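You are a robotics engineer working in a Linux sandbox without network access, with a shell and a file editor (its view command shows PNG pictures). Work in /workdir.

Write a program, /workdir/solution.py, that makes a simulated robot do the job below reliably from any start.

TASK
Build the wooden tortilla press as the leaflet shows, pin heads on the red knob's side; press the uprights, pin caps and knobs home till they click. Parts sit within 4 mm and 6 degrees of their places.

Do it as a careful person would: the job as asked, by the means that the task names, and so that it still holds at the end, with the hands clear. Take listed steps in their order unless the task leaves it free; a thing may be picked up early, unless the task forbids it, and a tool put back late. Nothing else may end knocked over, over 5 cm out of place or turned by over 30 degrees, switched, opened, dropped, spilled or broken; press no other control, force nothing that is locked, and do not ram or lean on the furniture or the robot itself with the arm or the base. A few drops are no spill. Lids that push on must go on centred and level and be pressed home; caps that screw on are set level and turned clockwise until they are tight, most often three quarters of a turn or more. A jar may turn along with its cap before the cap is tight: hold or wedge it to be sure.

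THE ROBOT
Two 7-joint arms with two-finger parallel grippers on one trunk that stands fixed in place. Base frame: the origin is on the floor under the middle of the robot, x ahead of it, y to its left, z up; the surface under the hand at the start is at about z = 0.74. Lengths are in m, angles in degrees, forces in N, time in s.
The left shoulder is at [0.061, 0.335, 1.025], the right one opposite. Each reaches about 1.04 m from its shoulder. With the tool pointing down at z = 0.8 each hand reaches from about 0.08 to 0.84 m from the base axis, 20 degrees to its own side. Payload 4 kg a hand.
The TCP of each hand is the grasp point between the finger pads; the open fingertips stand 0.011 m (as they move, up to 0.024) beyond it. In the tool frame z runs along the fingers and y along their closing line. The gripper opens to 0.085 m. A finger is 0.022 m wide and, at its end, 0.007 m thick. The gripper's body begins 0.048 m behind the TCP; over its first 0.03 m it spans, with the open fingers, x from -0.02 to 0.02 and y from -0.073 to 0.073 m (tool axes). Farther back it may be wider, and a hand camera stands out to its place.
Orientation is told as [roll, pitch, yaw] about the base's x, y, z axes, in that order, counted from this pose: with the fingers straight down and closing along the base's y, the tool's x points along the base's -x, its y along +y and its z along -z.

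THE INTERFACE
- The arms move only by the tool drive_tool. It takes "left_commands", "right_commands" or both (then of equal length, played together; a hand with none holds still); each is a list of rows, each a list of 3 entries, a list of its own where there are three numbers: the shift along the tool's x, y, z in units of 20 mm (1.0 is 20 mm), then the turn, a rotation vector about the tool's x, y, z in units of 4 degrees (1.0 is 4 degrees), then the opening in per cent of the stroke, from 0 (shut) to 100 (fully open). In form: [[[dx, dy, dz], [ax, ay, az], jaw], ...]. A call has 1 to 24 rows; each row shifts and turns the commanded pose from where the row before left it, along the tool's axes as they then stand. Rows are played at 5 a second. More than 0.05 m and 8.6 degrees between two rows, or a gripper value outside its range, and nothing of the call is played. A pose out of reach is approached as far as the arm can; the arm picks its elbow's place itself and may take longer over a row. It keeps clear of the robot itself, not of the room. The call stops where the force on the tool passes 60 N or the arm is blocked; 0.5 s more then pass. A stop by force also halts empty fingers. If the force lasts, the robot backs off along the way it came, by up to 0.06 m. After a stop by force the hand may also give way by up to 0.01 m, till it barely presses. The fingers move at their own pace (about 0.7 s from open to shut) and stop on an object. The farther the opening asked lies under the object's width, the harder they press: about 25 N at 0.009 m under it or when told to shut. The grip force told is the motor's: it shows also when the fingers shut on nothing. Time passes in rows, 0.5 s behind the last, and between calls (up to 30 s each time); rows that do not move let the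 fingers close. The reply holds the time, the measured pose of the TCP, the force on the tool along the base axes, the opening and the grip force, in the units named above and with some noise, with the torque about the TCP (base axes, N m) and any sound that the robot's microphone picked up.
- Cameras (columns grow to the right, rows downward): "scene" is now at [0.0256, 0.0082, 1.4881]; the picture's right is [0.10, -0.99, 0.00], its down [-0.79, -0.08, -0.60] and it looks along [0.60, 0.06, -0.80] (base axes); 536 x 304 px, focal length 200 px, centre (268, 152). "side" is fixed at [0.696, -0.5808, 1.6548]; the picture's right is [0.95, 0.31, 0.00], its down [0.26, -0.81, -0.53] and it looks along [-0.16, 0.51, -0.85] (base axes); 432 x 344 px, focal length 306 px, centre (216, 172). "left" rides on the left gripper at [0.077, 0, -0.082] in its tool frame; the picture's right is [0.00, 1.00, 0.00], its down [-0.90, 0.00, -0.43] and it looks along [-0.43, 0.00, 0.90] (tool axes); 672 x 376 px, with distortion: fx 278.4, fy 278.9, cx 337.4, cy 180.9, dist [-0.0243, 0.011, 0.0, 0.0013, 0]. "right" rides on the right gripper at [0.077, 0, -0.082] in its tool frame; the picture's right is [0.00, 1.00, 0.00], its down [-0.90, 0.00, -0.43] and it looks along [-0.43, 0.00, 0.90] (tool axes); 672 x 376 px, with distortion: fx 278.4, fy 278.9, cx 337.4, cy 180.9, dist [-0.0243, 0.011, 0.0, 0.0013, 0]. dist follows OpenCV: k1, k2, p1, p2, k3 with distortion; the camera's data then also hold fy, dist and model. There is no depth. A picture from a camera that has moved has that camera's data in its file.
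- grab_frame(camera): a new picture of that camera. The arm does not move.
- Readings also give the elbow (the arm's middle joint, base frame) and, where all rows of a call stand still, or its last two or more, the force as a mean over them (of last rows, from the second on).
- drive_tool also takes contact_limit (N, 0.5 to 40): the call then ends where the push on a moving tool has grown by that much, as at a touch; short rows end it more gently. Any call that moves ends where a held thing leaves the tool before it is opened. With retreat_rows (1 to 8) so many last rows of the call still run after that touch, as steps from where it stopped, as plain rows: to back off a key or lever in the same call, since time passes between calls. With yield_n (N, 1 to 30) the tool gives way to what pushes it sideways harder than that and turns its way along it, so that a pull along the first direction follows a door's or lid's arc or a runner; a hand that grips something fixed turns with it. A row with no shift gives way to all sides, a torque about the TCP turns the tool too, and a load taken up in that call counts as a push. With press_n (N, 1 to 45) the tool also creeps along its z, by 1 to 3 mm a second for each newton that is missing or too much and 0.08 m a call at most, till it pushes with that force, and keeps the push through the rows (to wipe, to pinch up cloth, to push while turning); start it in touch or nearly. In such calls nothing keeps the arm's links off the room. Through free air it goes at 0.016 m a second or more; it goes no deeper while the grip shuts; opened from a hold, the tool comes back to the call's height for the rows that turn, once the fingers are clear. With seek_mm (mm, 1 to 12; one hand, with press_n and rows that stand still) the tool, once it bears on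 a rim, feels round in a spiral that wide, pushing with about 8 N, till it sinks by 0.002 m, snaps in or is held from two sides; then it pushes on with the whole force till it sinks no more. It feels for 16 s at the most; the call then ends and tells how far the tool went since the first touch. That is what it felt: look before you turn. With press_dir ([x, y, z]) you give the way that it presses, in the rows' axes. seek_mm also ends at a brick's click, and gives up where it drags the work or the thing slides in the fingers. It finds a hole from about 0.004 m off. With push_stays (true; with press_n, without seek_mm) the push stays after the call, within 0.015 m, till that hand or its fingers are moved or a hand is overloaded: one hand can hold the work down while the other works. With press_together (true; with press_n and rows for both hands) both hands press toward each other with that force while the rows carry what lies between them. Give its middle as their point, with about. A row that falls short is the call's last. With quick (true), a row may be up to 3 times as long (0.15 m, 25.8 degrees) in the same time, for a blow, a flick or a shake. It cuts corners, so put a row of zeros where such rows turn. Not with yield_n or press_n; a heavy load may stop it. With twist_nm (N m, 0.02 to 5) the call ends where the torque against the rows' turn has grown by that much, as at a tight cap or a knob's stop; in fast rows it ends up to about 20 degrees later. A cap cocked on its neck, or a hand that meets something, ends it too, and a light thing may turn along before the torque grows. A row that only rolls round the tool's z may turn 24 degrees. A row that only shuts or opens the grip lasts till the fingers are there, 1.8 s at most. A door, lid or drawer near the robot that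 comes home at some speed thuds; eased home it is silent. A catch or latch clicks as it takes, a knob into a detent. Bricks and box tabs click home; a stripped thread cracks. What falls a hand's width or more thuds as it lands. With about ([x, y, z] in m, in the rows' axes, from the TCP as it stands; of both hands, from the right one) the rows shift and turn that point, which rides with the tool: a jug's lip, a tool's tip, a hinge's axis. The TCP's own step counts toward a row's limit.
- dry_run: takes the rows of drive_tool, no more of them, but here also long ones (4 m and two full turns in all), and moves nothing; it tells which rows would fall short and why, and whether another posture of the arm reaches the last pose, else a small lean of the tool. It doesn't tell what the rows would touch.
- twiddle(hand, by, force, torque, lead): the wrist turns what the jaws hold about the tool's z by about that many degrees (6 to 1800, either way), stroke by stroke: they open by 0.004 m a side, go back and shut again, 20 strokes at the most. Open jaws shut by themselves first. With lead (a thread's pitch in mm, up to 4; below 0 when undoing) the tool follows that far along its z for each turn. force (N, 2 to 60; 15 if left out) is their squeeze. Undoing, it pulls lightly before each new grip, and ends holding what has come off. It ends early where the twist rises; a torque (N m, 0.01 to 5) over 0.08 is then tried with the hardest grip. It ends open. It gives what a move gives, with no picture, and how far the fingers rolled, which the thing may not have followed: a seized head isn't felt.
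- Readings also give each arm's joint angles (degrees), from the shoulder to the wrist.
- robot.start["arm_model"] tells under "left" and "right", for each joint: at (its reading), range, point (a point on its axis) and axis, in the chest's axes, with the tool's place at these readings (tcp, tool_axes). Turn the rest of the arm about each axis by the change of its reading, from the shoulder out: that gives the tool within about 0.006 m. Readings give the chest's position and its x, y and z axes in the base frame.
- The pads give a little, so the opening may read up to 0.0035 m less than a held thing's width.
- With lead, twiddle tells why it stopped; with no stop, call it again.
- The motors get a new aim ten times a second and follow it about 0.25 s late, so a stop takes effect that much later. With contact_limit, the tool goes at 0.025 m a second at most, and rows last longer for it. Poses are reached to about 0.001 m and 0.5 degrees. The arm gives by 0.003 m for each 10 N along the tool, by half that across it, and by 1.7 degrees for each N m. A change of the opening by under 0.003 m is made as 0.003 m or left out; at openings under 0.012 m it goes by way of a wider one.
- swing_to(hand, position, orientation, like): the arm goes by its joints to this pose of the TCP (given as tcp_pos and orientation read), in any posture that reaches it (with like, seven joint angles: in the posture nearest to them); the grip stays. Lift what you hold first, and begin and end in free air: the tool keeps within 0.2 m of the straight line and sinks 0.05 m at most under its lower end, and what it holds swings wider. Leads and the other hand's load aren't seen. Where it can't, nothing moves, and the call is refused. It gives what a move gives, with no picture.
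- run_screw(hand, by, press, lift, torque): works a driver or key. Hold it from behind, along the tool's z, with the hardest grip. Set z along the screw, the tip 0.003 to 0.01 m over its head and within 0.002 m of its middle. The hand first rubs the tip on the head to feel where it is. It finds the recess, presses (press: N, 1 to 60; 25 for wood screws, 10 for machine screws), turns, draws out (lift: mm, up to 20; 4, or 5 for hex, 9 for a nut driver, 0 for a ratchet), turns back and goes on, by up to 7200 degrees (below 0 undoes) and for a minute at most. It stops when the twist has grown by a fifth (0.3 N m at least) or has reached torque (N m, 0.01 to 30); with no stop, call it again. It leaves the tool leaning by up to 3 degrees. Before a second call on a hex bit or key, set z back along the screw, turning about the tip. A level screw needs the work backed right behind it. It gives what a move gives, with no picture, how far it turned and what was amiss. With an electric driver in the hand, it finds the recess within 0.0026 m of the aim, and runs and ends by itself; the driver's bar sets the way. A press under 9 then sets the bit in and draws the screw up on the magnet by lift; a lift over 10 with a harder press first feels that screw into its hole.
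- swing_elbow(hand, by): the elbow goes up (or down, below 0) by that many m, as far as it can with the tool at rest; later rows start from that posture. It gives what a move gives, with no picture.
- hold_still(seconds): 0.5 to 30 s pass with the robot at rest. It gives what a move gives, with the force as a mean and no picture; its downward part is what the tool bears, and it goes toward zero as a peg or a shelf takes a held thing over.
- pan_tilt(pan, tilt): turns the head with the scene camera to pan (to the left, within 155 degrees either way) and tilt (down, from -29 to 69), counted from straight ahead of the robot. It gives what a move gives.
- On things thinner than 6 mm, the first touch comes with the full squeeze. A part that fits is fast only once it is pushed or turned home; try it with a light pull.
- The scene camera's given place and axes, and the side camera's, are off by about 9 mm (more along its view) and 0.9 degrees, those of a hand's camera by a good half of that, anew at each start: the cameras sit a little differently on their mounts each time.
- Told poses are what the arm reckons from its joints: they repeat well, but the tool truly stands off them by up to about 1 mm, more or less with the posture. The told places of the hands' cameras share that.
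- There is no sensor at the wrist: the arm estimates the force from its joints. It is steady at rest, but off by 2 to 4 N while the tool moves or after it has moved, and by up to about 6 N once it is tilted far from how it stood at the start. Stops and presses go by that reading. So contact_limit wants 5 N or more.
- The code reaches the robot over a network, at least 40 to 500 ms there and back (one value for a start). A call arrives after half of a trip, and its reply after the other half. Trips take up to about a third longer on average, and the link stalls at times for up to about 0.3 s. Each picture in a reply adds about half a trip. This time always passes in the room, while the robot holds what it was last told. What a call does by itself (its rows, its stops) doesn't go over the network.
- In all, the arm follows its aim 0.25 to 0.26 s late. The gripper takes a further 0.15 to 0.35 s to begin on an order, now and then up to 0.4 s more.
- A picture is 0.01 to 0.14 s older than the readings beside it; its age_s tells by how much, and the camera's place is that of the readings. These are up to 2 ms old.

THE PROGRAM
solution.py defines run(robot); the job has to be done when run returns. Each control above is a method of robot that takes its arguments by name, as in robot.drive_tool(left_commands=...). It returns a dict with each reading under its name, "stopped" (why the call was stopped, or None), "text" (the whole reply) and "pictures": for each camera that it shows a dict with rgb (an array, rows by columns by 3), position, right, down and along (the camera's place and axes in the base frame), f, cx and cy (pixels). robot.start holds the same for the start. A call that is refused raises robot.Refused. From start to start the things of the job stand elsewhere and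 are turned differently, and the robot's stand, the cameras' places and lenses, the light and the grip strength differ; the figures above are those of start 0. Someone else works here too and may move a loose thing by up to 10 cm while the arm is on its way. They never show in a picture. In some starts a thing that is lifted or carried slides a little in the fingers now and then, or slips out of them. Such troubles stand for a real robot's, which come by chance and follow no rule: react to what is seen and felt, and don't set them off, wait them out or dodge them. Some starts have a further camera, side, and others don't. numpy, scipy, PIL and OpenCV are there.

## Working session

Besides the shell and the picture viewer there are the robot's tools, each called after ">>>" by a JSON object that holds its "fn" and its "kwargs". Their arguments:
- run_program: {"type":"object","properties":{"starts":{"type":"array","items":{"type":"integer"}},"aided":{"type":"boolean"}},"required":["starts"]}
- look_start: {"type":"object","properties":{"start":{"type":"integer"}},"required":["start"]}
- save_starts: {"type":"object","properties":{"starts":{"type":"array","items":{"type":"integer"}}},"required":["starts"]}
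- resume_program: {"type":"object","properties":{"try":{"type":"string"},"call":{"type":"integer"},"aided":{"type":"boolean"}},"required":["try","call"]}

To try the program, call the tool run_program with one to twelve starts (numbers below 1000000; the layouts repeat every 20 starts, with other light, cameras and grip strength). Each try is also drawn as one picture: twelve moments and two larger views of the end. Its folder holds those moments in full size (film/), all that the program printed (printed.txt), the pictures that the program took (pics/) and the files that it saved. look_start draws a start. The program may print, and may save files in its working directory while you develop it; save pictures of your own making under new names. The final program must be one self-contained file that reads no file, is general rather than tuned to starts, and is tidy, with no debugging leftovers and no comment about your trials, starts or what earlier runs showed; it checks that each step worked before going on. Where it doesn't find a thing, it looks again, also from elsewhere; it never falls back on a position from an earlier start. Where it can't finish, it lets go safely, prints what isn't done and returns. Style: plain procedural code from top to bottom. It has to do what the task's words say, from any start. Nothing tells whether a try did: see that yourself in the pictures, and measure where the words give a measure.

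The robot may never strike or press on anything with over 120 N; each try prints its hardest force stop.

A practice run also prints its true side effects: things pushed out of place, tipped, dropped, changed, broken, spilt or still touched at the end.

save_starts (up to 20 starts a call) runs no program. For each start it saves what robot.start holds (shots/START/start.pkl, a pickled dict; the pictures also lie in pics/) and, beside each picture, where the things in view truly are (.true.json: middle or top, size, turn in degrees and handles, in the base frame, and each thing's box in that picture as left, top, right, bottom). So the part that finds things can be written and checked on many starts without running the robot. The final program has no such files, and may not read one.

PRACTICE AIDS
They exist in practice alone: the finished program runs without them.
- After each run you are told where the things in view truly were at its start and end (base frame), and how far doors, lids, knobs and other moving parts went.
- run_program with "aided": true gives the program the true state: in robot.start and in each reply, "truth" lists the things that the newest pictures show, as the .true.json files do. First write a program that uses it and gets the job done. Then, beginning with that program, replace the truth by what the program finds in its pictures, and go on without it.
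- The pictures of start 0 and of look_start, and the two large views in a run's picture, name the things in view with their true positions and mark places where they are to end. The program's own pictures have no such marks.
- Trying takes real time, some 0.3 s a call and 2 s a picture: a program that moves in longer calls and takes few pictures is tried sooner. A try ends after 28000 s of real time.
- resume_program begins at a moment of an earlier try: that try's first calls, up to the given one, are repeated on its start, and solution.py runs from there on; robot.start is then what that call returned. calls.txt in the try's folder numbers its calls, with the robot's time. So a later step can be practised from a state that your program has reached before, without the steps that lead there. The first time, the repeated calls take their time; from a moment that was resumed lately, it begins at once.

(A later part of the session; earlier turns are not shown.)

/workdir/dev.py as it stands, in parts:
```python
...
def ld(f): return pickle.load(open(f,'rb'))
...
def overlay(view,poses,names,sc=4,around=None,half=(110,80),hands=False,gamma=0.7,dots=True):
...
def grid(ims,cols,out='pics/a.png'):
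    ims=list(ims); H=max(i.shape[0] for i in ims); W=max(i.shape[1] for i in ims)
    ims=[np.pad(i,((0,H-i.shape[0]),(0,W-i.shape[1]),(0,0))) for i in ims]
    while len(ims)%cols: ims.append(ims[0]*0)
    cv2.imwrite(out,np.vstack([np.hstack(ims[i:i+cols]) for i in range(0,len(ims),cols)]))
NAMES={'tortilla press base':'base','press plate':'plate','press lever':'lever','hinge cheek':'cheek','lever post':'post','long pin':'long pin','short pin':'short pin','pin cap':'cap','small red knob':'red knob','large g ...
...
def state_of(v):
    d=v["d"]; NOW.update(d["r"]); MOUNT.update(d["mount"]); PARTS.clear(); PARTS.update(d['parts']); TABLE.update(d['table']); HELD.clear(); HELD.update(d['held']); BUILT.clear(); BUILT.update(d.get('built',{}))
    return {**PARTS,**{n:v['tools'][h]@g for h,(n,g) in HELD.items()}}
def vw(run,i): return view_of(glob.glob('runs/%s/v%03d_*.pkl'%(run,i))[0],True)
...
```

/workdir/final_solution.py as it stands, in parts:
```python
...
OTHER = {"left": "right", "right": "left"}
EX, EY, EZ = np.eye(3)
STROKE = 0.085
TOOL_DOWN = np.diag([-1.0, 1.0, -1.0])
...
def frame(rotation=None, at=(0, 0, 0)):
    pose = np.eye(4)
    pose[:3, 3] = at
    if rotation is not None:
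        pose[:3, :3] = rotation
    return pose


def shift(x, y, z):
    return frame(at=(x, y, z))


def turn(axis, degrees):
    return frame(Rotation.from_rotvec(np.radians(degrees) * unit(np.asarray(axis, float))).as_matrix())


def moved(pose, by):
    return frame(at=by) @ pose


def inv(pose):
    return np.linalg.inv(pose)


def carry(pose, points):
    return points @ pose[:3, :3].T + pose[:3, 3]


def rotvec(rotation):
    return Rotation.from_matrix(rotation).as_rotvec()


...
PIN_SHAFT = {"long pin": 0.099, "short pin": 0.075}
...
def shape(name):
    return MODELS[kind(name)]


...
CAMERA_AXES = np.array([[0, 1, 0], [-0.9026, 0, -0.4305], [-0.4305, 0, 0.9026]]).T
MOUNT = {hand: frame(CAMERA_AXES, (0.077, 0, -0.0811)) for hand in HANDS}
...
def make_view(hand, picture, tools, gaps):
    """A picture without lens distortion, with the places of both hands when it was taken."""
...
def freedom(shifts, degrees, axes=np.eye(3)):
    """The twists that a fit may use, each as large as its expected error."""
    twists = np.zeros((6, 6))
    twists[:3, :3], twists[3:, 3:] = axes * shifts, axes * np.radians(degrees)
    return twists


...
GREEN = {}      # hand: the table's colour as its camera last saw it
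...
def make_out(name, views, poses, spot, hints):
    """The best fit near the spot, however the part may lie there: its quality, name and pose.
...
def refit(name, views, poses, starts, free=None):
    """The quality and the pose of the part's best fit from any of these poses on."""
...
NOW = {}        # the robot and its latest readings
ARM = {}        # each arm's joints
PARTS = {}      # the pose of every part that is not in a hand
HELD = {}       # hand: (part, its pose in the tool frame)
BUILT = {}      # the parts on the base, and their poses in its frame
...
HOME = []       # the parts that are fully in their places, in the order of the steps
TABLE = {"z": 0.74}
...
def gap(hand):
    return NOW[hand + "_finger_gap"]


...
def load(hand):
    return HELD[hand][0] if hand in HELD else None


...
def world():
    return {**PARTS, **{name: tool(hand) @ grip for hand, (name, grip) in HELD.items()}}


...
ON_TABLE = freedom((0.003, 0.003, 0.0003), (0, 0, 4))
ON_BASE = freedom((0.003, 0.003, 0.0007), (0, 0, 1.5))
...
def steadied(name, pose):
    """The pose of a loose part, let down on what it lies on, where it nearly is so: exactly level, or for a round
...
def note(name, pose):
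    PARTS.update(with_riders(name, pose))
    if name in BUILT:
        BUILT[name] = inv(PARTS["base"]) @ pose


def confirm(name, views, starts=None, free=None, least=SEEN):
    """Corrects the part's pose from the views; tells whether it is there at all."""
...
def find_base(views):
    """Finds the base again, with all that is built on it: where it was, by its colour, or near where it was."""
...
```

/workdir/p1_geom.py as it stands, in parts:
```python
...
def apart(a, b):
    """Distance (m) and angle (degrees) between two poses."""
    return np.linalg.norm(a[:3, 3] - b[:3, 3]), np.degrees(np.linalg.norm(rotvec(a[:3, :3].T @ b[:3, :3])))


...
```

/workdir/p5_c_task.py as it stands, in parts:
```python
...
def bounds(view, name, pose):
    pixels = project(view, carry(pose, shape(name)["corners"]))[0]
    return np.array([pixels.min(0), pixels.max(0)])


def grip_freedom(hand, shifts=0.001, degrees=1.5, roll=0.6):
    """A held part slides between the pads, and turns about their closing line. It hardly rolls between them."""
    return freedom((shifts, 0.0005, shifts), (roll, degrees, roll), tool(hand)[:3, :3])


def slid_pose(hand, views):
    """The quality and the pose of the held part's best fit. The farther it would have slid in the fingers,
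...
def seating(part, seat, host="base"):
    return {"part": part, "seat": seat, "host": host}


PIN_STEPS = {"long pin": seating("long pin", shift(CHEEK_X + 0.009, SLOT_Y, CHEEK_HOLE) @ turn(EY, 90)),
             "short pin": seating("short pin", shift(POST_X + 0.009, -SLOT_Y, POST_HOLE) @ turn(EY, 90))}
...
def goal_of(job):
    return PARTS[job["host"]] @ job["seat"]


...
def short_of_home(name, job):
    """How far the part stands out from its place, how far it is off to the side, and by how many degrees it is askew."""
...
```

```bash
cd /workdir && cat > t71.py <<'E'
from dev import *
import json
ck=ld('runs/040_start103/ck0237.pkl')
for k in "PARTS BUILT TABLE MOUNT GREEN ARM".split(): globals()[k].update(ck[k])
HOME.extend(ck['HOME'])
d0=ld('runs/040_start103/v041_right.pkl'); NOW.update(d0['r'])
NOM=frame(CAMERA_AXES,(0.077,0,-0.082))
def pv(n,g=STROKE,run='039_start103'):
    f=glob.glob(f'runs/{run}/pics/{n:03d}_*.png')[0]; j=json.load(open(f[:-4]+'.json')); h='left' if 'left' in f else 'right'
    j['rgb']=cv2.imread(f)[:,:,::-1]
    R=np.array([j['right'],j['down'],j['along']]).T@CAMERA_AXES.T; R=Rotation.from_matrix(R).as_matrix()
    T=frame(R,np.array(j['position'])-R@np.array([0.077,0,-0.082]))
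    return make_view(h,j,{h:T,OTHER[h]:shift(0.26,0.56*(1 if h=='right' else -1),1.05)@frame(TOOL_DOWN)},{h:g,OTHER[h]:STROKE})
if __name__=='__main__':
  job=PIN_STEPS['long pin']
  print('held 040',d0['held']['right'][1].round(4))
  v=pv(268); print(confirm('base',[v],free=ON_BASE), confirm('plate',[v],free=ON_BASE)); print('plate rel',short_of_home('plate',seating('plate',np.eye(4))))
  P0=PARTS['long pin']; v=pv(276,0.036); print(confirm('long pin',[v],free=ON_TABLE))
  pin=PARTS.pop('long pin'); v=pv(287,0.0221); g=inv(v['tools']['right'])@moved(pin,0.05*EZ)
  ims=[]
  for n in (287,293,320,327):
    v=pv(n,0.0221); T=v['tools']['right']; W={**PARTS,'long pin':T@g}
    q,p=refit('long pin',[v],W,[T@g],freedom((0.001,0.0005,0.001),(0.6,1.5,0.6),T[:3,:3]))
    d=inv(T)@p@inv(g); g=inv(T)@p
    if n>287:
        qb,pb=refit('base',[v],{**PARTS,'long pin':p},[moved(PARTS['base'],(0,-s,0)) for s in (0,.01,.02,.03,.04,.05)],ON_BASE); print(' base',qb,(pb-PARTS['base'])[:3,3]*1000); note('base',pb)
    off=inv(goal_of(job))@p
    print(n,round(q,2),(d[:3,3]*1000).round(1),np.degrees(rotvec(d[:3,:3])).round(1),'rel',(off[:3,3]*1000).round(1),np.degrees(off[:2,2]).round(1))
    ims.append(overlay(v,{**PARTS,'long pin':p},['long pin','cheek 1','cheek 2','plate'],4,carry(p,(0,0,-0.03)),(90,90)))
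  grid(ims,2)
  S=[pv(n) for n in (345,349,353,360,364,369)]
  find_base(S); N=[pv(n) for n in (375,380,384,388)]; print(confirm('base',N,free=ON_BASE))
  for tag,V in (('a',N),('b',[pv(n) for n in (396,401,405,410)])):
    st=[goal_of(job)@shift(0,0,o) for o in (0.05,0.06,0.07,0.08)]
    q,p=refit('long pin',V,{**PARTS,'long pin':st[0]},st,freedom((0.003,)*3,(3,3,0.1)))
    off=inv(goal_of(job))@p; print(tag,q,(off[:3,3]*1000).round(1),np.degrees(off[:2,2]).round(1))
    for n in ('plate',):
        q,p=refit(n,V,PARTS,[PARTS[n]],freedom((0.002,)*3,(1,1,1))); off=inv(PARTS['base'])@p; print(n,q,(off[:3,3]*1000).round(1),np.degrees(rotvec(off[:3,:3])).round(1))
E
timeout 250 python3 t71.py
```

```text
held 040 [[ 0.4967  0.0047  0.8679 -0.0035]
 [ 0.     -1.      0.0054  0.0001]
 [ 0.8679 -0.0027 -0.4967  0.0215]
 [ 0.      0.      0.      1.    ]]
True True
plate rel (np.float64(-0.0004509682350131161), np.float64(0.00020291895535101562), np.float64(0.1340630713204827))
True
287 0.79 [0.2 0.2 0.5] [ 0.  -0.2  0. ] rel [-104.  -116.  -320.7] [-57.3  -0. ]
 base 0.8172983479105927 [ 1.451  -1.0305  0.9204]
293 0.52 [-0.   0.1 -0.5] [0.  0.1 0. ] rel [-26.3   2.3 105.8] [-0.1  0.1]
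 base 0.7297227661547975 [-0.055  -0.4796 -0.0426]
320 0.63 [ 0.1  0.  -0.1] [-0.1  0.1 -0.1] rel [ -0.7   0.3 105.4] [-0.3  0.2]
 base 0.3235474006116208 [  0.9366 -38.8853  -0.1504]
327 0.7 [ 0.2 -0.1  0. ] [-0.  -0.1 -0. ] rel [-0.7  4.4 56.7] [ 0.6 -1.4]
True
a 0.3549995206595724 [ 1.7  0.5 69.7] [1.4 0. ]
plate 0.6426272768880575 [-0.4  0.1 -0.4] [0.2 0.4 0.1]
b 0.2900833333333333 [-1.8 -0.5 61. ] [-0.3  0. ]
plate 0.716242015961053 [-0.1  0.5 -0.5] [0.2 0.3 0.2]
```

View /workdir/pics/a.png

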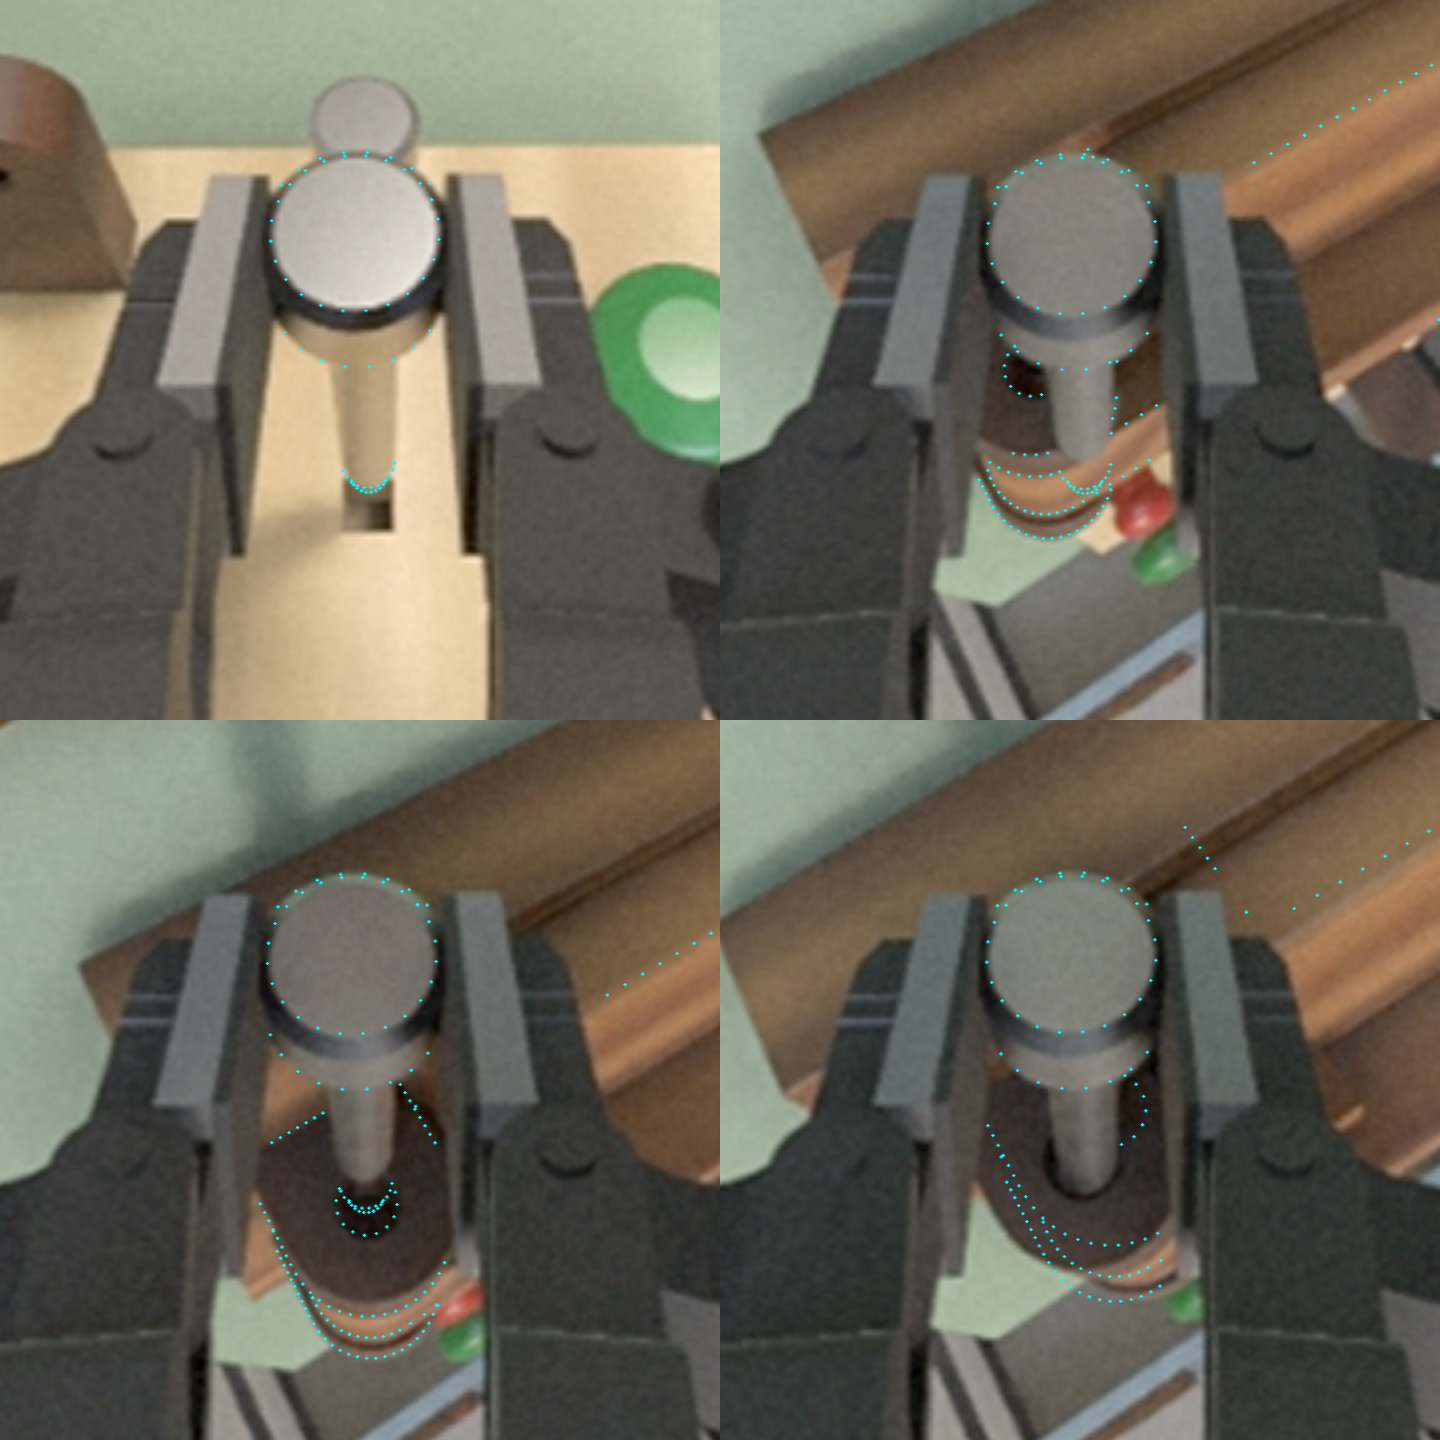

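```bash
cd /workdir && cat > t72.py <<'E'
from t71 import *
v=pv(276,0.036); confirm('long pin',[v],free=ON_TABLE)
pin=PARTS.pop('long pin'); v=pv(287,0.0221); T=v['tools']['right']; g=inv(T)@moved(pin,0.05*EZ)
g=inv(T)@refit('long pin',[v],{**PARTS,'long pin':T@g},[T@g],freedom((0.001,0.0005,0.001),(0.6,1.5,0.6),T[:3,:3]))[1]
HELD['right']=('long pin',g); NOW['right_finger_gap']=0.0221
for n in (287,293,320):
    v=pv(n,0.0221); T=v['tools']['right']
    NOW['right_tcp_pos']=T[:3,3]; NOW['right_orientation']=Rotation.from_matrix(T[:3,:3]@TOOL_DOWN).as_euler('xyz',degrees=True)
    q0,p0=refit('long pin',[v],world(),[T@g],grip_freedom('right'))
    t=time.time(); q,p=slid_pose('right',[v]); d=inv(T)@p@inv(g)
    print(n,round(q0,2),round(q,2),(d[:3,3]*1000).round(1),np.degrees(rotvec(d[:3,:3])).round(1),np.abs(bounds(v,'long pin',p)-bounds(v,'long pin',p0)).max(),time.time()-t)
    for a in range(-8,9,2):
        pads=frame(at=carry(g,(0,0,0.006))); q,p=refit('long pin',[v],world(),[T@pads@turn(EY,a)@inv(pads)@g],grip_freedom('right')); d=inv(T)@p@inv(g)
        print('   ',a,round(q,2),np.degrees(rotvec(d[:3,:3])).round(1),(carry(d,carry(g,(0,0,0.006)))-carry(g,(0,0,0.006))).round(4)*1000)
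E
timeout 200 python3 t72.py; cat t65.py; grep -n "def refit" -A 14 p3_find.py p2_fit.py | cut -d- -f3-;  grep -n "def judge" -A 22 p3_find.py p2_fit.py | cut -d- -f3-
```

```text
287 0.79 0.79 [-0.   0.   0.2] [-0. -0. -0.] 0.0 0.7813167572021484
    -8 0.44 [ 0.1 -7.1  0.1] [-0.4  0.1 -0.9]
    -6 0.5 [-0.  -4.9  0. ] [-0.5  0.1 -0.5]
    -4 0.56 [-0.  -3.9 -0. ] [-0.5  0.1 -0.2]
    -2 0.59 [ 0.1 -1.9  0.1] [-0.3  0.1  0.1]
    0 0.79 [-0. -0. -0.] [-0.1  0.   0.2]
    2 0.59 [0. 1. 0.] [-0.1  0.   0.4]
    4 0.46 [-0.   3.5 -0. ] [-0.   0.   0.3]
    6 0.39 [-0.   5.7 -0. ] [0. 0. 0.]
    8 0.33 [-0.   7.9 -0. ] [ 0.1  0.1 -0.3]
293 0.52 0.64 [-0.7  0.1 -0.3] [0.1 3.2 0.2] 7.879612084962957 0.9104690551757812
    -8 0.41 [ 0.  -7.9  0. ] [ 0.1  0.1 -0.1]
    -6 0.48 [-0.  -5.8 -0. ] [ 0.1  0.2 -0.2]
    -4 0.59 [ 0.1 -3.4  0.2] [ 0.1  0.1 -0.4]
    -2 0.42 [-0.1 -2.1 -0.1] [ 0.   0.  -0.3]
    0 0.52 [0.  0.1 0. ] [ 0.   0.1 -0.5]
    2 0.62 [0.1 3.1 0.1] [ 0.1  0.1 -0.3]
    4 0.64 [0.1 3.2 0.1] [-0.   0.1 -0. ]
    6 0.36 [0.  5.5 0. ] [0.  0.1 0.3]
    8 0.38 [0.  7.5 0. ] [0.1 0.1 0.5]
320 0.59 0.69 [-0.5  0.1 -0.6] [0.  3.1 0.1] 7.049210322998988 0.9117410182952881
    -8 0.39 [ 0.  -8.6  0.1] [-0.   0.1  0.2]
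    -6 0.44 [ 0.  -6.1  0. ] [0.  0.2 0. ]
    -4 0.55 [-0.1 -3.4 -0.1] [ 0.1  0.1 -0.2]
    -2 0.54 [ 0.1 -2.8  0.1] [-0.1  0.1  0.1]
    0 0.59 [-0.   0.2 -0.1] [ 0.   0.1 -0.3]
    2 0.69 [0. 3. 0.] [ 0.1  0.1 -0.3]
    4 0.69 [0.  3.1 0. ] [-0.   0.1 -0. ]
    6 0.4 [0.  5.5 0.1] [0.  0.1 0.3]
    8 0.46 [0.  7.6 0.1] [0.2 0.1 0.5]
"all two-view grip checks: error of the result against the truth"
from dev import *
import re
for d in sys.argv[1:]:
    log=open(d+'/log.txt').read()
    GREEN.update(ld(sorted(glob.glob(d+'/ck*.pkl'))[0])['GREEN'])
    for m in re.finditer(r'\] (?:grip )?across [^\n]* (\d+)\n',log):
        k=int(m.group(1)); vs=[vw(d[5:],k-1),vw(d[5:],k)]; W=state_of(vs[0]); h=vs[0]['hand']; n=load(h)
        if n is None: continue
        q0,p0=refit(n,vs,W,[W[n]],grip_freedom(h)); q,p=slid_pose(h,vs)
        T=[x for v in vs for x in v['d']['r']['truth'] if NAMES.get(x['name'])==kind(n)]
        if not T: continue
        T=min(T,key=lambda x:np.linalg.norm(carry(p,shape(n)['middle'])-x['centre']))
        f=lambda p:'%.1f mm %.0f deg'%(1000*np.linalg.norm(carry(p,shape(n)['middle'])-T['centre']),np.degrees(np.arccos(min(p[2,2],1)))-T['tilt'])
        print(d[5:],k,n,'%.2f -> %.2f'%(q0,q),f(p0),'->',f(p) if q>q0 else 'kept',flush=True)
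p3_find.py:311:def refit(name, views, poses, starts, free=None):
    """The quality and the pose of the part's best fit from any of these poses on."""
    others = {n: pose for n, pose in poses.items() if n not in with_riders(name, starts[0])}
    maps = [evidence(view, shape(name)["colour"], others, carry(starts[0], shape(name)["middle"])[2] + 0.002) for view in views]
    fits = [judge(name, pose, views, maps, others, reaches, free, True)
            for pose in starts for reaches in ((4, 3, 2, 1.5, 1.5), (10, 7, 5, 3, 2, 1.5, 1.5))]
    return max(fits, key=lambda f: f[0])[::2]


def upside_down(name, pose):
    """The plate and the lever don't come to lie so."""
    return name in HINGED and pose[2, 2] < -0.6


def look_alikes(name, pose):
p3_find.py:253:def judge(name, pose, views, maps, poses, reaches, free=None, likely=False):
    """Fits the part from this pose on; returns how well it then suits the pictures, its name and the pose.
    In a likely pose its colour counts for less, and that of steel, which mirrors what is around it, not at all."""
    group = with_riders(name, pose)
    fitted, ((hits, count),) = fit(views, {**poses, **group}, [(list(group), slack(name, pose) if free is None else free)], reaches)
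    quality = hits / max(count, 1) * hits / (hits + 10)
    if name != "leaflet" and not (likely and name in PIN_SHAFT):
        quality *= np.clip(0.4 + 0.4 * likely + 2 * coverage(name, fitted[name], views, maps), 0, 1)
    return quality * (not overlaps(name, fitted[name], poses)), name, fitted[name]


def search(names, views, poses, zone, reaches=(5, 4, 3, 2, 1.5, 1.5), count=8):
    """The best find of any one of the named parts within the zone: its quality, name and pose."""
    finds, top = [(0, None, None)], heights({} if names[0] in FLOORED else poses)
    for name in {kind(n): n for n in names[::-1]}.values():
        maps = [evidence(view, shape(name)["colour"], poses) for view in views]
        finds += [judge(name, pose, views, maps, poses, reaches, likely=name in PIN_SHAFT) for pose in seats(name, poses)]
        for pose in guesses(name, views, maps, top, zone, count):
            quality, _, pose = judge(name, pose, views, maps, poses, reaches)
            finds.append((quality * (0.75 if shape(name)["colour"] != "dark" and pose[2, 2] < 0.9 else 1), name, pose))
    return max(finds, key=lambda find: find[0])
```

```bash
cd /workdir && grep -n "def vw\|def state_of" -A 8 dev.py | head -30; cat par.sh; cat > t73.py <<'E'
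"single-view grip checks of pins: kept and slid fits against the truth"
from dev import *
for d in sys.argv[1:]:
    GREEN.update(ld(sorted(glob.glob(d+'/ck*.pkl'))[0])['GREEN'])
    for f in sorted(glob.glob(d+'/v*.pkl')):
        D=ld(f); h=D['hand']
        if h not in D['held'] or D['held'][h][0] not in PIN_SHAFT: continue
        k=int(f.split('/v')[-1][:3]); v=vw(d[5:],k); W=state_of(v); n=load(h)
        if not abs(gap(h)-0.022)<0.003: continue
        T=[x for x in D['r']['truth'] if NAMES.get(x['name'])==n]
        if not T: continue
        T=T[0]; q0,p0=refit(n,[v],W,[W[n]],grip_freedom(h)); q,p=slid_pose(h,[v])
        e=lambda p:'%.1f mm %.0f deg'%(1000*np.linalg.norm(carry(p,shape(n)['middle'])-T['centre']),np.degrees(np.arccos(min(p[2,2],1)))-T['tilt'])
        inside_=np.linalg.norm(carry(inv(W['base'])@p0,(0,0,-PIN_SHAFT[n]))[0])<0.04 and abs(p0[2,2])<0.3
        print(d[5:],k,n,'%.2f -> %.2f'%(q0,q),e(p0),'->',e(p) if q>q0 else 'kept','px %.1f'%np.abs(bounds(v,n,p)-bounds(v,n,p0)).max(),'IN' if inside_ else '',flush=True)
E
(timeout 280 python3 t73.py runs/038_start* runs/036_start* > o1.txt 2>&1 &  timeout 280 python3 t73.py runs/037_start* runs/034_start* > o2.txt 2>&1; wait); cat o1.txt o2.txt | wc -l; cat o1.txt o2.txt | grep -v kept; echo; cat o1.txt o2.txt | grep kept | grep -v IN | awk '$8>2.5' | head -30
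```

```text
65:def state_of(v):
66-    d=v["d"]; NOW.update(d["r"]); MOUNT.update(d["mount"]); PARTS.clear(); PARTS.update(d['parts']); TABLE.update(d['table']); HELD.clear(); HELD.update(d['held']); BUILT.clear(); BUILT.update(d.get('built',{}))
67-    return {**PARTS,**{n:v['tools'][h]@g for h,(n,g) in HELD.items()}}
68:def vw(run,i): return view_of(glob.glob('runs/%s/v%03d_*.pkl'%(run,i))[0],True)
69-def show(run,ids,sc=1.2,cols=2,around=None,half=(110,80),names=None,out='pics/a.png'):
70-    ims=[]
71-    for i in ids:
72-        v=vw(run,i); W=state_of(v); c=None
73-        if around: c=carry(W[around],shape(around)['middle']) if isinstance(around,str) else around
74-        ims.append(overlay(v,W,[n for n in W if n!='leaflet' and (names is None or n in names)],sc=sc,around=c,half=half))
75-    grid(ims,cols,out)
76-def view_at(run,call):
#!/bin/bash
# par.sh script a b c ... : splits the arguments over two processes
export OMP_NUM_THREADS=1 OPENBLAS_NUM_THREADS=1 OPENCV_FOR_THREADS_NUM=1
s=$1; shift; A=(); B=(); i=0; for x in "$@"; do if [[ $x == -* ]]; then A+=($x); B+=($x); elif (( i++ % 2 == 0 )); then A+=($x); else B+=($x); fi; done
python3 $s "${A[@]}" > o1.txt 2>&1 & python3 $s "${B[@]}" > o2.txt 2>&1; wait; cat o1.txt o2.txt
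407
038_start224 42 long pin 0.49 -> 0.58 0.6 mm -1 deg -> 5.0 mm -3 deg px 8.0 
038_start225 41 long pin 0.35 -> 0.56 0.5 mm -180 deg -> 12.2 mm -168 deg px 1.9 
038_start225 43 long pin 0.49 -> 0.70 1.9 mm -0 deg -> 4.5 mm -3 deg px 1.3 
038_start225 87 short pin 0.50 -> 0.64 1.7 mm -3 deg -> 0.9 mm -5 deg px 3.9 IN
038_start225 88 short pin 0.59 -> 0.66 2.0 mm -3 deg -> 2.0 mm -3 deg px 0.2 IN
038_start226 61 long pin 0.68 -> 0.80 1.5 mm -9 deg -> 3.4 mm -9 deg px 19.1 IN
038_start226 109 short pin 0.60 -> 0.75 0.8 mm -179 deg -> 5.1 mm -177 deg px 2.1 
038_start226 110 short pin 0.45 -> 0.72 1.0 mm -10 deg -> 4.2 mm -12 deg px 2.1 
038_start226 113 short pin 0.56 -> 0.73 1.1 mm -10 deg -> 6.3 mm -11 deg px 8.8 
038_start226 130 short pin 0.55 -> 0.66 1.8 mm -19 deg -> 2.7 mm -20 deg px 3.3 
038_start226 131 short pin 0.66 -> 0.84 1.7 mm -11 deg -> 3.5 mm -12 deg px 2.8 
038_start226 134 short pin 0.71 -> 0.81 1.2 mm -9 deg -> 3.4 mm -9 deg px 3.4 
038_start227 43 long pin 0.59 -> 0.72 0.8 mm 0 deg -> 5.3 mm 0 deg px 7.9 
038_start227 45 long pin 0.44 -> 0.69 0.6 mm -0 deg -> 2.8 mm 5 deg px 12.9 
038_start228 72 long pin 0.51 -> 0.72 2.3 mm -2 deg -> 0.5 mm -4 deg px 5.7 
038_start228 74 long pin 0.47 -> 0.77 3.4 mm -2 deg -> 1.7 mm -4 deg px 5.5 
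038_start228 83 long pin 0.32 -> 0.74 3.1 mm -11 deg -> 4.2 mm -13 deg px 6.5 
038_start228 87 long pin 0.64 -> 0.77 1.2 mm -8 deg -> 5.3 mm -8 deg px 2.1 
038_start228 90 long pin 0.70 -> 0.77 1.5 mm 0 deg -> 1.5 mm 1 deg px 2.4 
038_start228 186 short pin 0.49 -> 0.61 1.5 mm -1 deg -> 3.6 mm -1 deg px 1.3 IN
038_start229 47 long pin 0.54 -> 0.67 0.6 mm 0 deg -> 0.9 mm 3 deg px 5.0 
038_start229 95 short pin 0.52 -> 0.63 0.4 mm 1 deg -> 1.0 mm 4 deg px 4.5 IN
038_start232 42 long pin 0.50 -> 0.60 3.3 mm -1 deg -> 0.6 mm 1 deg px 1.6 
038_start232 43 long pin 0.54 -> 0.72 1.7 mm 2 deg -> 2.7 mm 3 deg px 2.7 IN
038_start232 45 long pin 0.55 -> 0.70 2.0 mm 2 deg -> 5.1 mm 1 deg px 4.0 
038_start233 37 long pin 0.56 -> 0.78 1.3 mm -180 deg -> 1.5 mm -179 deg px 0.5 
038_start233 38 long pin 0.56 -> 0.70 0.8 mm -1 deg -> 3.0 mm -5 deg px 0.5 
038_start233 40 long pin 0.56 -> 0.72 0.9 mm 0 deg -> 3.1 mm 3 deg px 2.1 
038_start233 130 short pin 0.65 -> 0.72 1.1 mm 0 deg -> 1.4 mm 2 deg px 2.2 IN
038_start234 86 short pin 0.46 -> 0.58 0.9 mm 0 deg -> 6.0 mm 2 deg px 9.6 IN
038_start235 43 long pin 0.57 -> 0.70 1.9 mm -1 deg -> 2.3 mm -0 deg px 0.3 
038_start235 94 short pin 0.64 -> 0.75 1.1 mm -1 deg -> 6.0 mm -2 deg px 6.4 IN
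036_start201 106 short pin 0.59 -> 0.68 1.2 mm 1 deg -> 2.5 mm 4 deg px 0.8 IN
036_start203 43 long pin 0.66 -> 0.78 0.7 mm 0 deg -> 4.5 mm 1 deg px 0.9 
036_start203 107 short pin 0.61 -> 0.73 1.3 mm -180 deg -> 0.7 mm -180 deg px 0.3 
036_start203 108 short pin 0.63 -> 0.75 1.0 mm -0 deg -> 0.4 mm -0 deg px 0.3 IN
036_start204 43 long pin 0.61 -> 0.71 0.7 mm -1 deg -> 6.2 mm -1 deg px 8.1 
036_start204 90 short pin 0.45 -> 0.64 1.2 mm 0 deg -> 3.3 mm -1 deg px 5.4 IN
036_start205 41 long pin 0.57 -> 0.79 1.1 mm -180 deg -> 4.3 mm -180 deg px 1.3 
036_start205 42 long pin 0.51 -> 0.71 1.2 mm -0 deg -> 3.8 mm -0 deg px 1.0 
036_start205 43 long pin 0.41 -> 0.73 0.7 mm -0 deg -> 11.8 mm -10 deg px 2.3 
036_start205 85 short pin 0.65 -> 0.73 0.4 mm -180 deg -> 1.2 mm -180 deg px 0.3 
036_start207 44 long pin 0.48 -> 0.69 0.3 mm 0 deg -> 6.2 mm 2 deg px 2.9 
036_start207 92 short pin 0.69 -> 0.79 1.8 mm -178 deg -> 0.9 mm -179 deg px 3.3 
036_start207 93 short pin 0.67 -> 0.78 1.8 mm 0 deg -> 0.8 mm -0 deg px 2.8 IN
036_start207 94 short pin 0.72 -> 0.84 1.9 mm -1 deg -> 1.3 mm -1 deg px 4.1 IN
036_start207 95 short pin 0.31 -> 0.63 1.8 mm -0 deg -> 0.6 mm -0 deg px 5.1 IN
036_start208 47 long pin 0.60 -> 0.72 1.5 mm 0 deg -> 5.0 mm 0 deg px 1.4 
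036_start208 88 short pin 0.56 -> 0.70 1.3 mm -180 deg -> 2.8 mm -176 deg px 0.9 
036_start208 89 short pin 0.54 -> 0.66 2.3 mm -0 deg -> 3.9 mm -0 deg px 0.5 IN
036_start210 49 long pin 0.37 -> 0.74 6.6 mm -16 deg -> 1.5 mm -21 deg px 15.6 
036_start210 53 long pin 0.57 -> 0.70 1.4 mm -8 deg -> 2.5 mm -8 deg px 0.5 
036_start210 54 long pin 0.52 -> 0.63 1.5 mm 1 deg -> 3.2 mm 2 deg px 3.2 
036_start210 56 long pin 0.50 -> 0.62 0.6 mm 0 deg -> 2.5 mm 2 deg px 6.5 
037_start212 117 short pin 0.57 -> 0.75 1.3 mm -180 deg -> 0.8 mm -179 deg px 0.5 
037_start212 119 short pin 0.57 -> 0.68 0.8 mm -2 deg -> 3.2 mm 2 deg px 9.1 IN
037_start212 120 short pin 0.49 -> 0.72 0.6 mm 0 deg -> 1.7 mm 2 deg px 3.8 IN
037_start213 39 long pin 0.52 -> 0.70 1.0 mm -0 deg -> 4.2 mm -4 deg px 1.3 
037_start213 40 long pin 0.59 -> 0.75 1.0 mm -0 deg -> 4.8 mm -4 deg px 1.8 
037_start213 41 long pin 0.56 -> 0.63 1.1 mm 0 deg -> 2.0 mm 2 deg px 1.4 
037_start213 106 short pin 0.53 -> 0.68 0.9 mm -178 deg -> 2.2 mm -178 deg px 1.2 
037_start213 107 short pin 0.58 -> 0.75 0.6 mm -1 deg -> 1.9 mm -2 deg px 1.0 IN
037_start214 87 long pin 0.25 -> 0.44 1.3 mm -8 deg -> 10.1 mm 7 deg px 24.6 
037_start214 88 long pin 0.30 -> 0.42 1.3 mm -0 deg -> 6.6 mm 8 deg px 34.9 
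037_start214 89 long pin 0.33 -> 0.43 0.8 mm -2 deg -> 5.9 mm -5 deg px 14.5 
037_start214 90 long pin 0.58 -> 0.63 1.0 mm -0 deg -> 1.1 mm 0 deg px 1.0 IN
037_start214 138 short pin 0.40 -> 0.54 2.6 mm 0 deg -> 8.0 mm -0 deg px 9.6 IN
037_start215 90 short pin 0.57 -> 0.63 1.0 mm -0 deg -> 1.5 mm -0 deg px 0.3 IN
037_start216 46 long pin 0.56 -> 0.80 0.4 mm -179 deg -> 2.4 mm -179 deg px 0.7 
037_start216 47 long pin 0.58 -> 0.79 1.2 mm 1 deg -> 5.0 mm 1 deg px 1.3 
037_start216 48 long pin 0.60 -> 0.77 1.4 mm 1 deg -> 4.9 mm 1 deg px 1.2 
037_start216 96 short pin 0.55 -> 0.68 0.9 mm 2 deg -> 0.8 mm 4 deg px 2.3 IN
037_start217 44 long pin 0.64 -> 0.76 0.8 mm -1 deg -> 3.5 mm -2 deg px 4.6 
037_start217 88 short pin 0.63 -> 0.80 0.8 mm -180 deg -> 2.1 mm -180 deg px 0.4 
037_start217 89 short pin 0.59 -> 0.78 1.4 mm -0 deg -> 3.3 mm -3 deg px 1.2 IN
037_start217 90 short pin 0.56 -> 0.78 1.2 mm -0 deg -> 2.3 mm 2 deg px 1.1 IN
037_start218 44 long pin 0.48 -> 0.67 0.9 mm 0 deg -> 0.5 mm 2 deg px 3.1 
037_start218 105 short pin 0.59 -> 0.66 1.6 mm -0 deg -> 1.7 mm 1 deg px 2.5 IN
037_start218 106 short pin 0.43 -> 0.53 0.6 mm -0 deg -> 3.7 mm 2 deg px 3.0 IN
037_start218 108 short pin 0.29 -> 0.65 0.9 mm 0 deg -> 2.3 mm 3 deg px 3.2 IN
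037_start219 101 short pin 0.59 -> 0.76 1.4 mm 0 deg -> 1.9 mm 0 deg px 0.2 IN
037_start220 38 long pin 0.62 -> 0.75 0.8 mm 1 deg -> 3.8 mm -0 deg px 4.8 
037_start220 114 short pin 0.41 -> 0.70 0.7 mm -1 deg -> 6.5 mm 0 deg px 5.6 IN
037_start221 59 long pin 0.66 -> 0.81 1.4 mm -179 deg -> 2.5 mm -177 deg px 0.5 
037_start221 60 long pin 0.63 -> 0.72 0.8 mm 0 deg -> 1.6 mm 0 deg px 0.2 
037_start221 61 long pin 0.70 -> 0.78 0.8 mm 1 deg -> 1.7 mm 1 deg px 0.5 
037_start222 63 long pin 0.41 -> 0.68 2.9 mm 0 deg -> 0.9 mm 1 deg px 5.3 
037_start223 89 short pin 0.52 -> 0.68 2.1 mm -179 deg -> 5.2 mm -178 deg px 2.0 
037_start223 90 short pin 0.54 -> 0.70 1.3 mm 0 deg -> 4.8 mm -0 deg px 1.7 IN
034_start72 54 long pin 0.63 -> 0.78 0.7 mm -180 deg -> 1.7 mm -179 deg px 0.5 
034_start72 55 long pin 0.63 -> 0.74 0.9 mm 1 deg -> 3.3 mm 1 deg px 1.2 
034_start72 56 long pin 0.54 -> 0.72 0.4 mm -0 deg -> 4.4 mm -1 deg px 1.1 
034_start73 38 long pin 0.56 -> 0.73 1.1 mm -0 deg -> 4.0 mm -3 deg px 0.7 
034_start73 97 short pin 0.60 -> 0.69 1.0 mm -0 deg -> 3.3 mm 3 deg px 8.7 IN
034_start76 45 long pin 0.63 -> 0.77 1.7 mm -180 deg -> 4.0 mm -179 deg px 2.1 
034_start76 46 long pin 0.39 -> 0.71 1.5 mm 0 deg -> 4.4 mm -1 deg px 3.1 
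034_start76 48 long pin 0.51 -> 0.75 1.7 mm 1 deg -> 5.2 mm -0 deg px 3.1 
034_start77 81 short pin 0.54 -> 0.70 1.2 mm -180 deg -> 5.3 mm -180 deg px 1.3 
034_start77 82 short pin 0.52 -> 0.63 0.8 mm -0 deg -> 2.1 mm -1 deg px 0.5 IN
034_start77 84 short pin 0.26 -> 0.70 3.4 mm 0 deg -> 5.1 mm -1 deg px 4.3 IN
034_start77 86 short pin 0.27 -> 0.63 2.7 mm -0 deg -> 3.9 mm -1 deg px 3.9 IN
034_start79 42 long pin 0.54 -> 0.60 0.8 mm 0 deg -> 0.5 mm -0 deg px 1.8 
034_start79 52 long pin 0.26 -> 0.75 5.7 mm -16 deg -> 7.4 mm -28 deg px 15.1 
034_start80 35 long pin 0.56 -> 0.80 0.5 mm -180 deg -> 4.3 mm -179 deg px 4.0 
034_start80 37 long pin 0.45 -> 0.71 0.8 mm 0 deg -> 4.4 mm -2 deg px 4.7 
034_start80 39 long pin 0.44 -> 0.73 1.0 mm -0 deg -> 11.0 mm -11 deg px 5.6 
034_start81 49 long pin 0.51 -> 0.69 1.5 mm -1 deg -> 2.7 mm -5 deg px 0.5 
034_start81 109 short pin 0.52 -> 0.79 1.7 mm -178 deg -> 2.2 mm -178 deg px 0.8 
034_start81 110 short pin 0.54 -> 0.69 0.7 mm 1 deg -> 1.1 mm 1 deg px 0.3 IN
034_start82 113 short pin 0.66 -> 0.78 1.5 mm 0 deg -> 2.5 mm -3 deg px 0.3 IN
034_start86 56 long pin 0.68 -> 0.79 2.2 mm -12 deg -> 1.3 mm -14 deg px 7.8 
034_start86 59 long pin 0.46 -> 0.71 0.6 mm -8 deg -> 6.6 mm -10 deg px 12.0 
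034_start86 110 short pin 0.68 -> 0.84 0.8 mm -10 deg -> 1.5 mm -12 deg px 0.2 

038_start228 78 long pin 0.70 -> 0.70 2.7 mm -3 deg -> kept px 0.0 
038_start228 79 long pin 0.67 -> 0.67 2.7 mm -3 deg -> kept px 0.0 
038_start232 40 long pin 0.72 -> 0.72 2.9 mm -180 deg -> kept px 0.0 
038_start232 41 long pin 0.73 -> 0.73 3.3 mm -0 deg -> kept px 0.0 
036_start206 144 short pin 0.26 -> 0.26 2.7 mm -175 deg -> kept px 0.0 
036_start210 42 long pin 0.70 -> 0.70 4.5 mm -4 deg -> kept px 0.0 
036_start210 43 long pin 0.60 -> 0.60 4.8 mm -4 deg -> kept px 0.0 
036_start210 44 long pin 0.68 -> 0.68 4.3 mm -4 deg -> kept px 0.0 
036_start210 45 long pin 0.68 -> 0.68 4.2 mm -4 deg -> kept px 0.0 
```

```bash
cd /workdir && sed -n 468,508p p4_arm.py; grep -n "def twisted" -A 6 p1_geom.py p2_fit.py | cut -d- -f3-; for r in 033 034 036 037 038; do for f in runs/${r}_start*/log.txt; do awk '/STEP/{s=$0} /base check/{ if (s ~ /pin/) print $NF}' $f; done; done | sort -n | awk '{a[NR]=$1} END{print NR; for(i=1;i<=14;i++) printf "%s ", a[i]; print ""; print a[int(NR/4)], a[int(NR/2)]}'; grep -h "base followed" runs/03[3-8]*/log.txt | cut -c1-150; cat > t74.py <<'E'
from t71 import *
job=PIN_STEPS['long pin']
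S=[pv(n) for n in (345,349,353,360,364,369)]; B0=PARTS['base']; PARTS.pop('long pin')
find_base(S); N=[pv(n) for n in (375,380,384,388)]; print(confirm('base',N,free=ON_BASE)); print('moved',apart(B0,PARTS['base']),((PARTS['base']-B0)@job['seat'])[:3,3])
spot=carry(goal_of(job),(0,0,0.03))
ims=[]
for V in (N,[pv(n) for n in (396,401,405,410)]):
    for hints in ([],[goal_of(job)@shift(0,0,o) for o in np.arange(0,0.095,0.008)]):
        q,n,p=make_out('long pin',V,PARTS,spot,hints); p2=steadied('long pin',p)
        for p in (p,p2):
            off=inv(goal_of(job))@p; print(q,(off[:3,3]*1000).round(1),np.degrees(off[:2,2]).round(1), 'tip',(carry(off,(0,0,-0.099))*1000).round(1))
    ims+=[overlay(v,{**PARTS,'long pin':p},['long pin'],2,spot,(100,80)) for v in V]
grid(ims,4)
E
timeout 200 python3 t74.py
```

```text
def go_to_best(hand, poses, costs):
    """Goes to one of the poses: a cheap one that suits the arm and isn't far from how it stands."""
    maps = ground(load(hand))
    angles, prices = postures(hand, poses)
    prices = prices + 0.12 * np.abs(angles - joints(hand)).sum(-1)
    costs = costs + prices.min(1)
    order = np.array([k for k in np.argsort(costs)[:1500] if np.isfinite(costs[k])], int)
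    order = order[headroom(maps[-1], poses[order], burden(hand)) > 0.015]
    elbows = forward(hand, angles[order, prices[order].argmin(1)])[3][:, 3] if len(order) else np.zeros((0, 3))
    order = order[arms_apart(limb(poses[order], elbows), resting_limb(OTHER[hand])) > 0.03]
    tried = []
    for pose in poses[order]:
        if len(tried) < 9 and all(apart(pose, other)[1] > 20 + 8 * len(tried) for other in tried):
            tried.append(pose)
            if go(hand, [pose], maps):
                return True
    return False


def view_poses(hand, target, distance, rays, prices):
    """Tool poses from which the camera sees the target along one of the rays, clear of the fingers, and their costs."""
    poses, costs = [], []
    for row in (-0.3, -0.1, 0.1):
        gaze = MOUNT[hand][:3, :3] @ unit(np.array([0, row, 1]))
        for ray, price in zip(rays, prices):
            aligned = frame(Rotation.align_vectors([ray], [gaze])[0].as_matrix())
            for roll in range(0, 360, 30):
                poses.append(frame(at=target - distance * ray) @ turn(ray, roll) @ aligned @ frame(at=-MOUNT[hand][:3, 3]))
                costs.append(price + abs(row + 0.1))
    return np.array(poses), np.array(costs)


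def look(hand, target, distance, direction):
    """A picture of the target from about that distance and direction, or None if the arm can't get there."""
    rays = unit(direction + np.vstack([np.column_stack([circle(tilt, 8), np.zeros(8)]) for tilt in (0.2, 0.45, 0.8)] + [np.zeros(3)]))
    if not go_to_best(hand, *view_poses(hand, target, distance, rays, 6 * (1 - rays @ direction))):
        return None
    return snap(hand)

p1_geom.py:62:def twisted(pose, twist, about):
    rotation = Rotation.from_rotvec(twist[3:]).as_matrix()
    return frame(rotation, about + twist[:3] - rotation @ about) @ pose


# ---------------------------------------------------------------- shapes

119
0.046 0.1759 0.2518 0.3478 0.3728 0.3847 0.4359 0.4401 0.4873 0.4925 0.5109 0.5237 0.5284 0.5289 
0.5898 0.6617
[438 679s/76] base followed 0.4719 base err [-1.4 -0.2 -0. ] tilt 0/0
[309 453s/66] base followed 0.6106 base err [-1.4 -0.8  0.1] tilt 0/0
[937 1355s/47] base followed 0.7393 base err [ 0.8  0.1 -0. ] tilt 0/0
[279 469s/81] base followed 0.1772 base err [  6.1 -54.2   0.1] tilt 0/0
[520 914s/103] base followed 0.1242 base err [-12.7  55.9  -0.2] tilt 0/0
True
moved (np.float64(0.040419575369684047), np.float64(10.374567397948853)) [-0.0076 -0.0597 -0.0003]
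0.46444985901553554 [11.3 -4.8 74.3] [ 8.1 -3.4] tip [ -2.6   1.  -23.5]
0.46444985901553554 [15.7 -4.8 73.4] [13.9 -3.3] tip [ -8.4   0.9 -22.4]
0.46444985901553554 [11.3 -4.8 74.3] [ 8.1 -3.4] tip [ -2.6   1.  -23.5]
0.46444985901553554 [15.7 -4.8 73.4] [13.9 -3.3] tip [ -8.4   0.9 -22.4]
0.5202152134199675 [11.1 -3.5 74.8] [ 8.2 -3.2] tip [ -3.   2. -23.]
0.5202152134199675 [15.5 -3.5 73.9] [14.1 -3.2] tip [ -8.8   2.  -21.9]
0.5202152134199675 [11.1 -3.5 74.8] [ 8.2 -3.2] tip [ -3.   2. -23.]
0.5202152134199675 [15.5 -3.5 73.9] [14.1 -3.2] tip [ -8.8   2.  -21.9]
```

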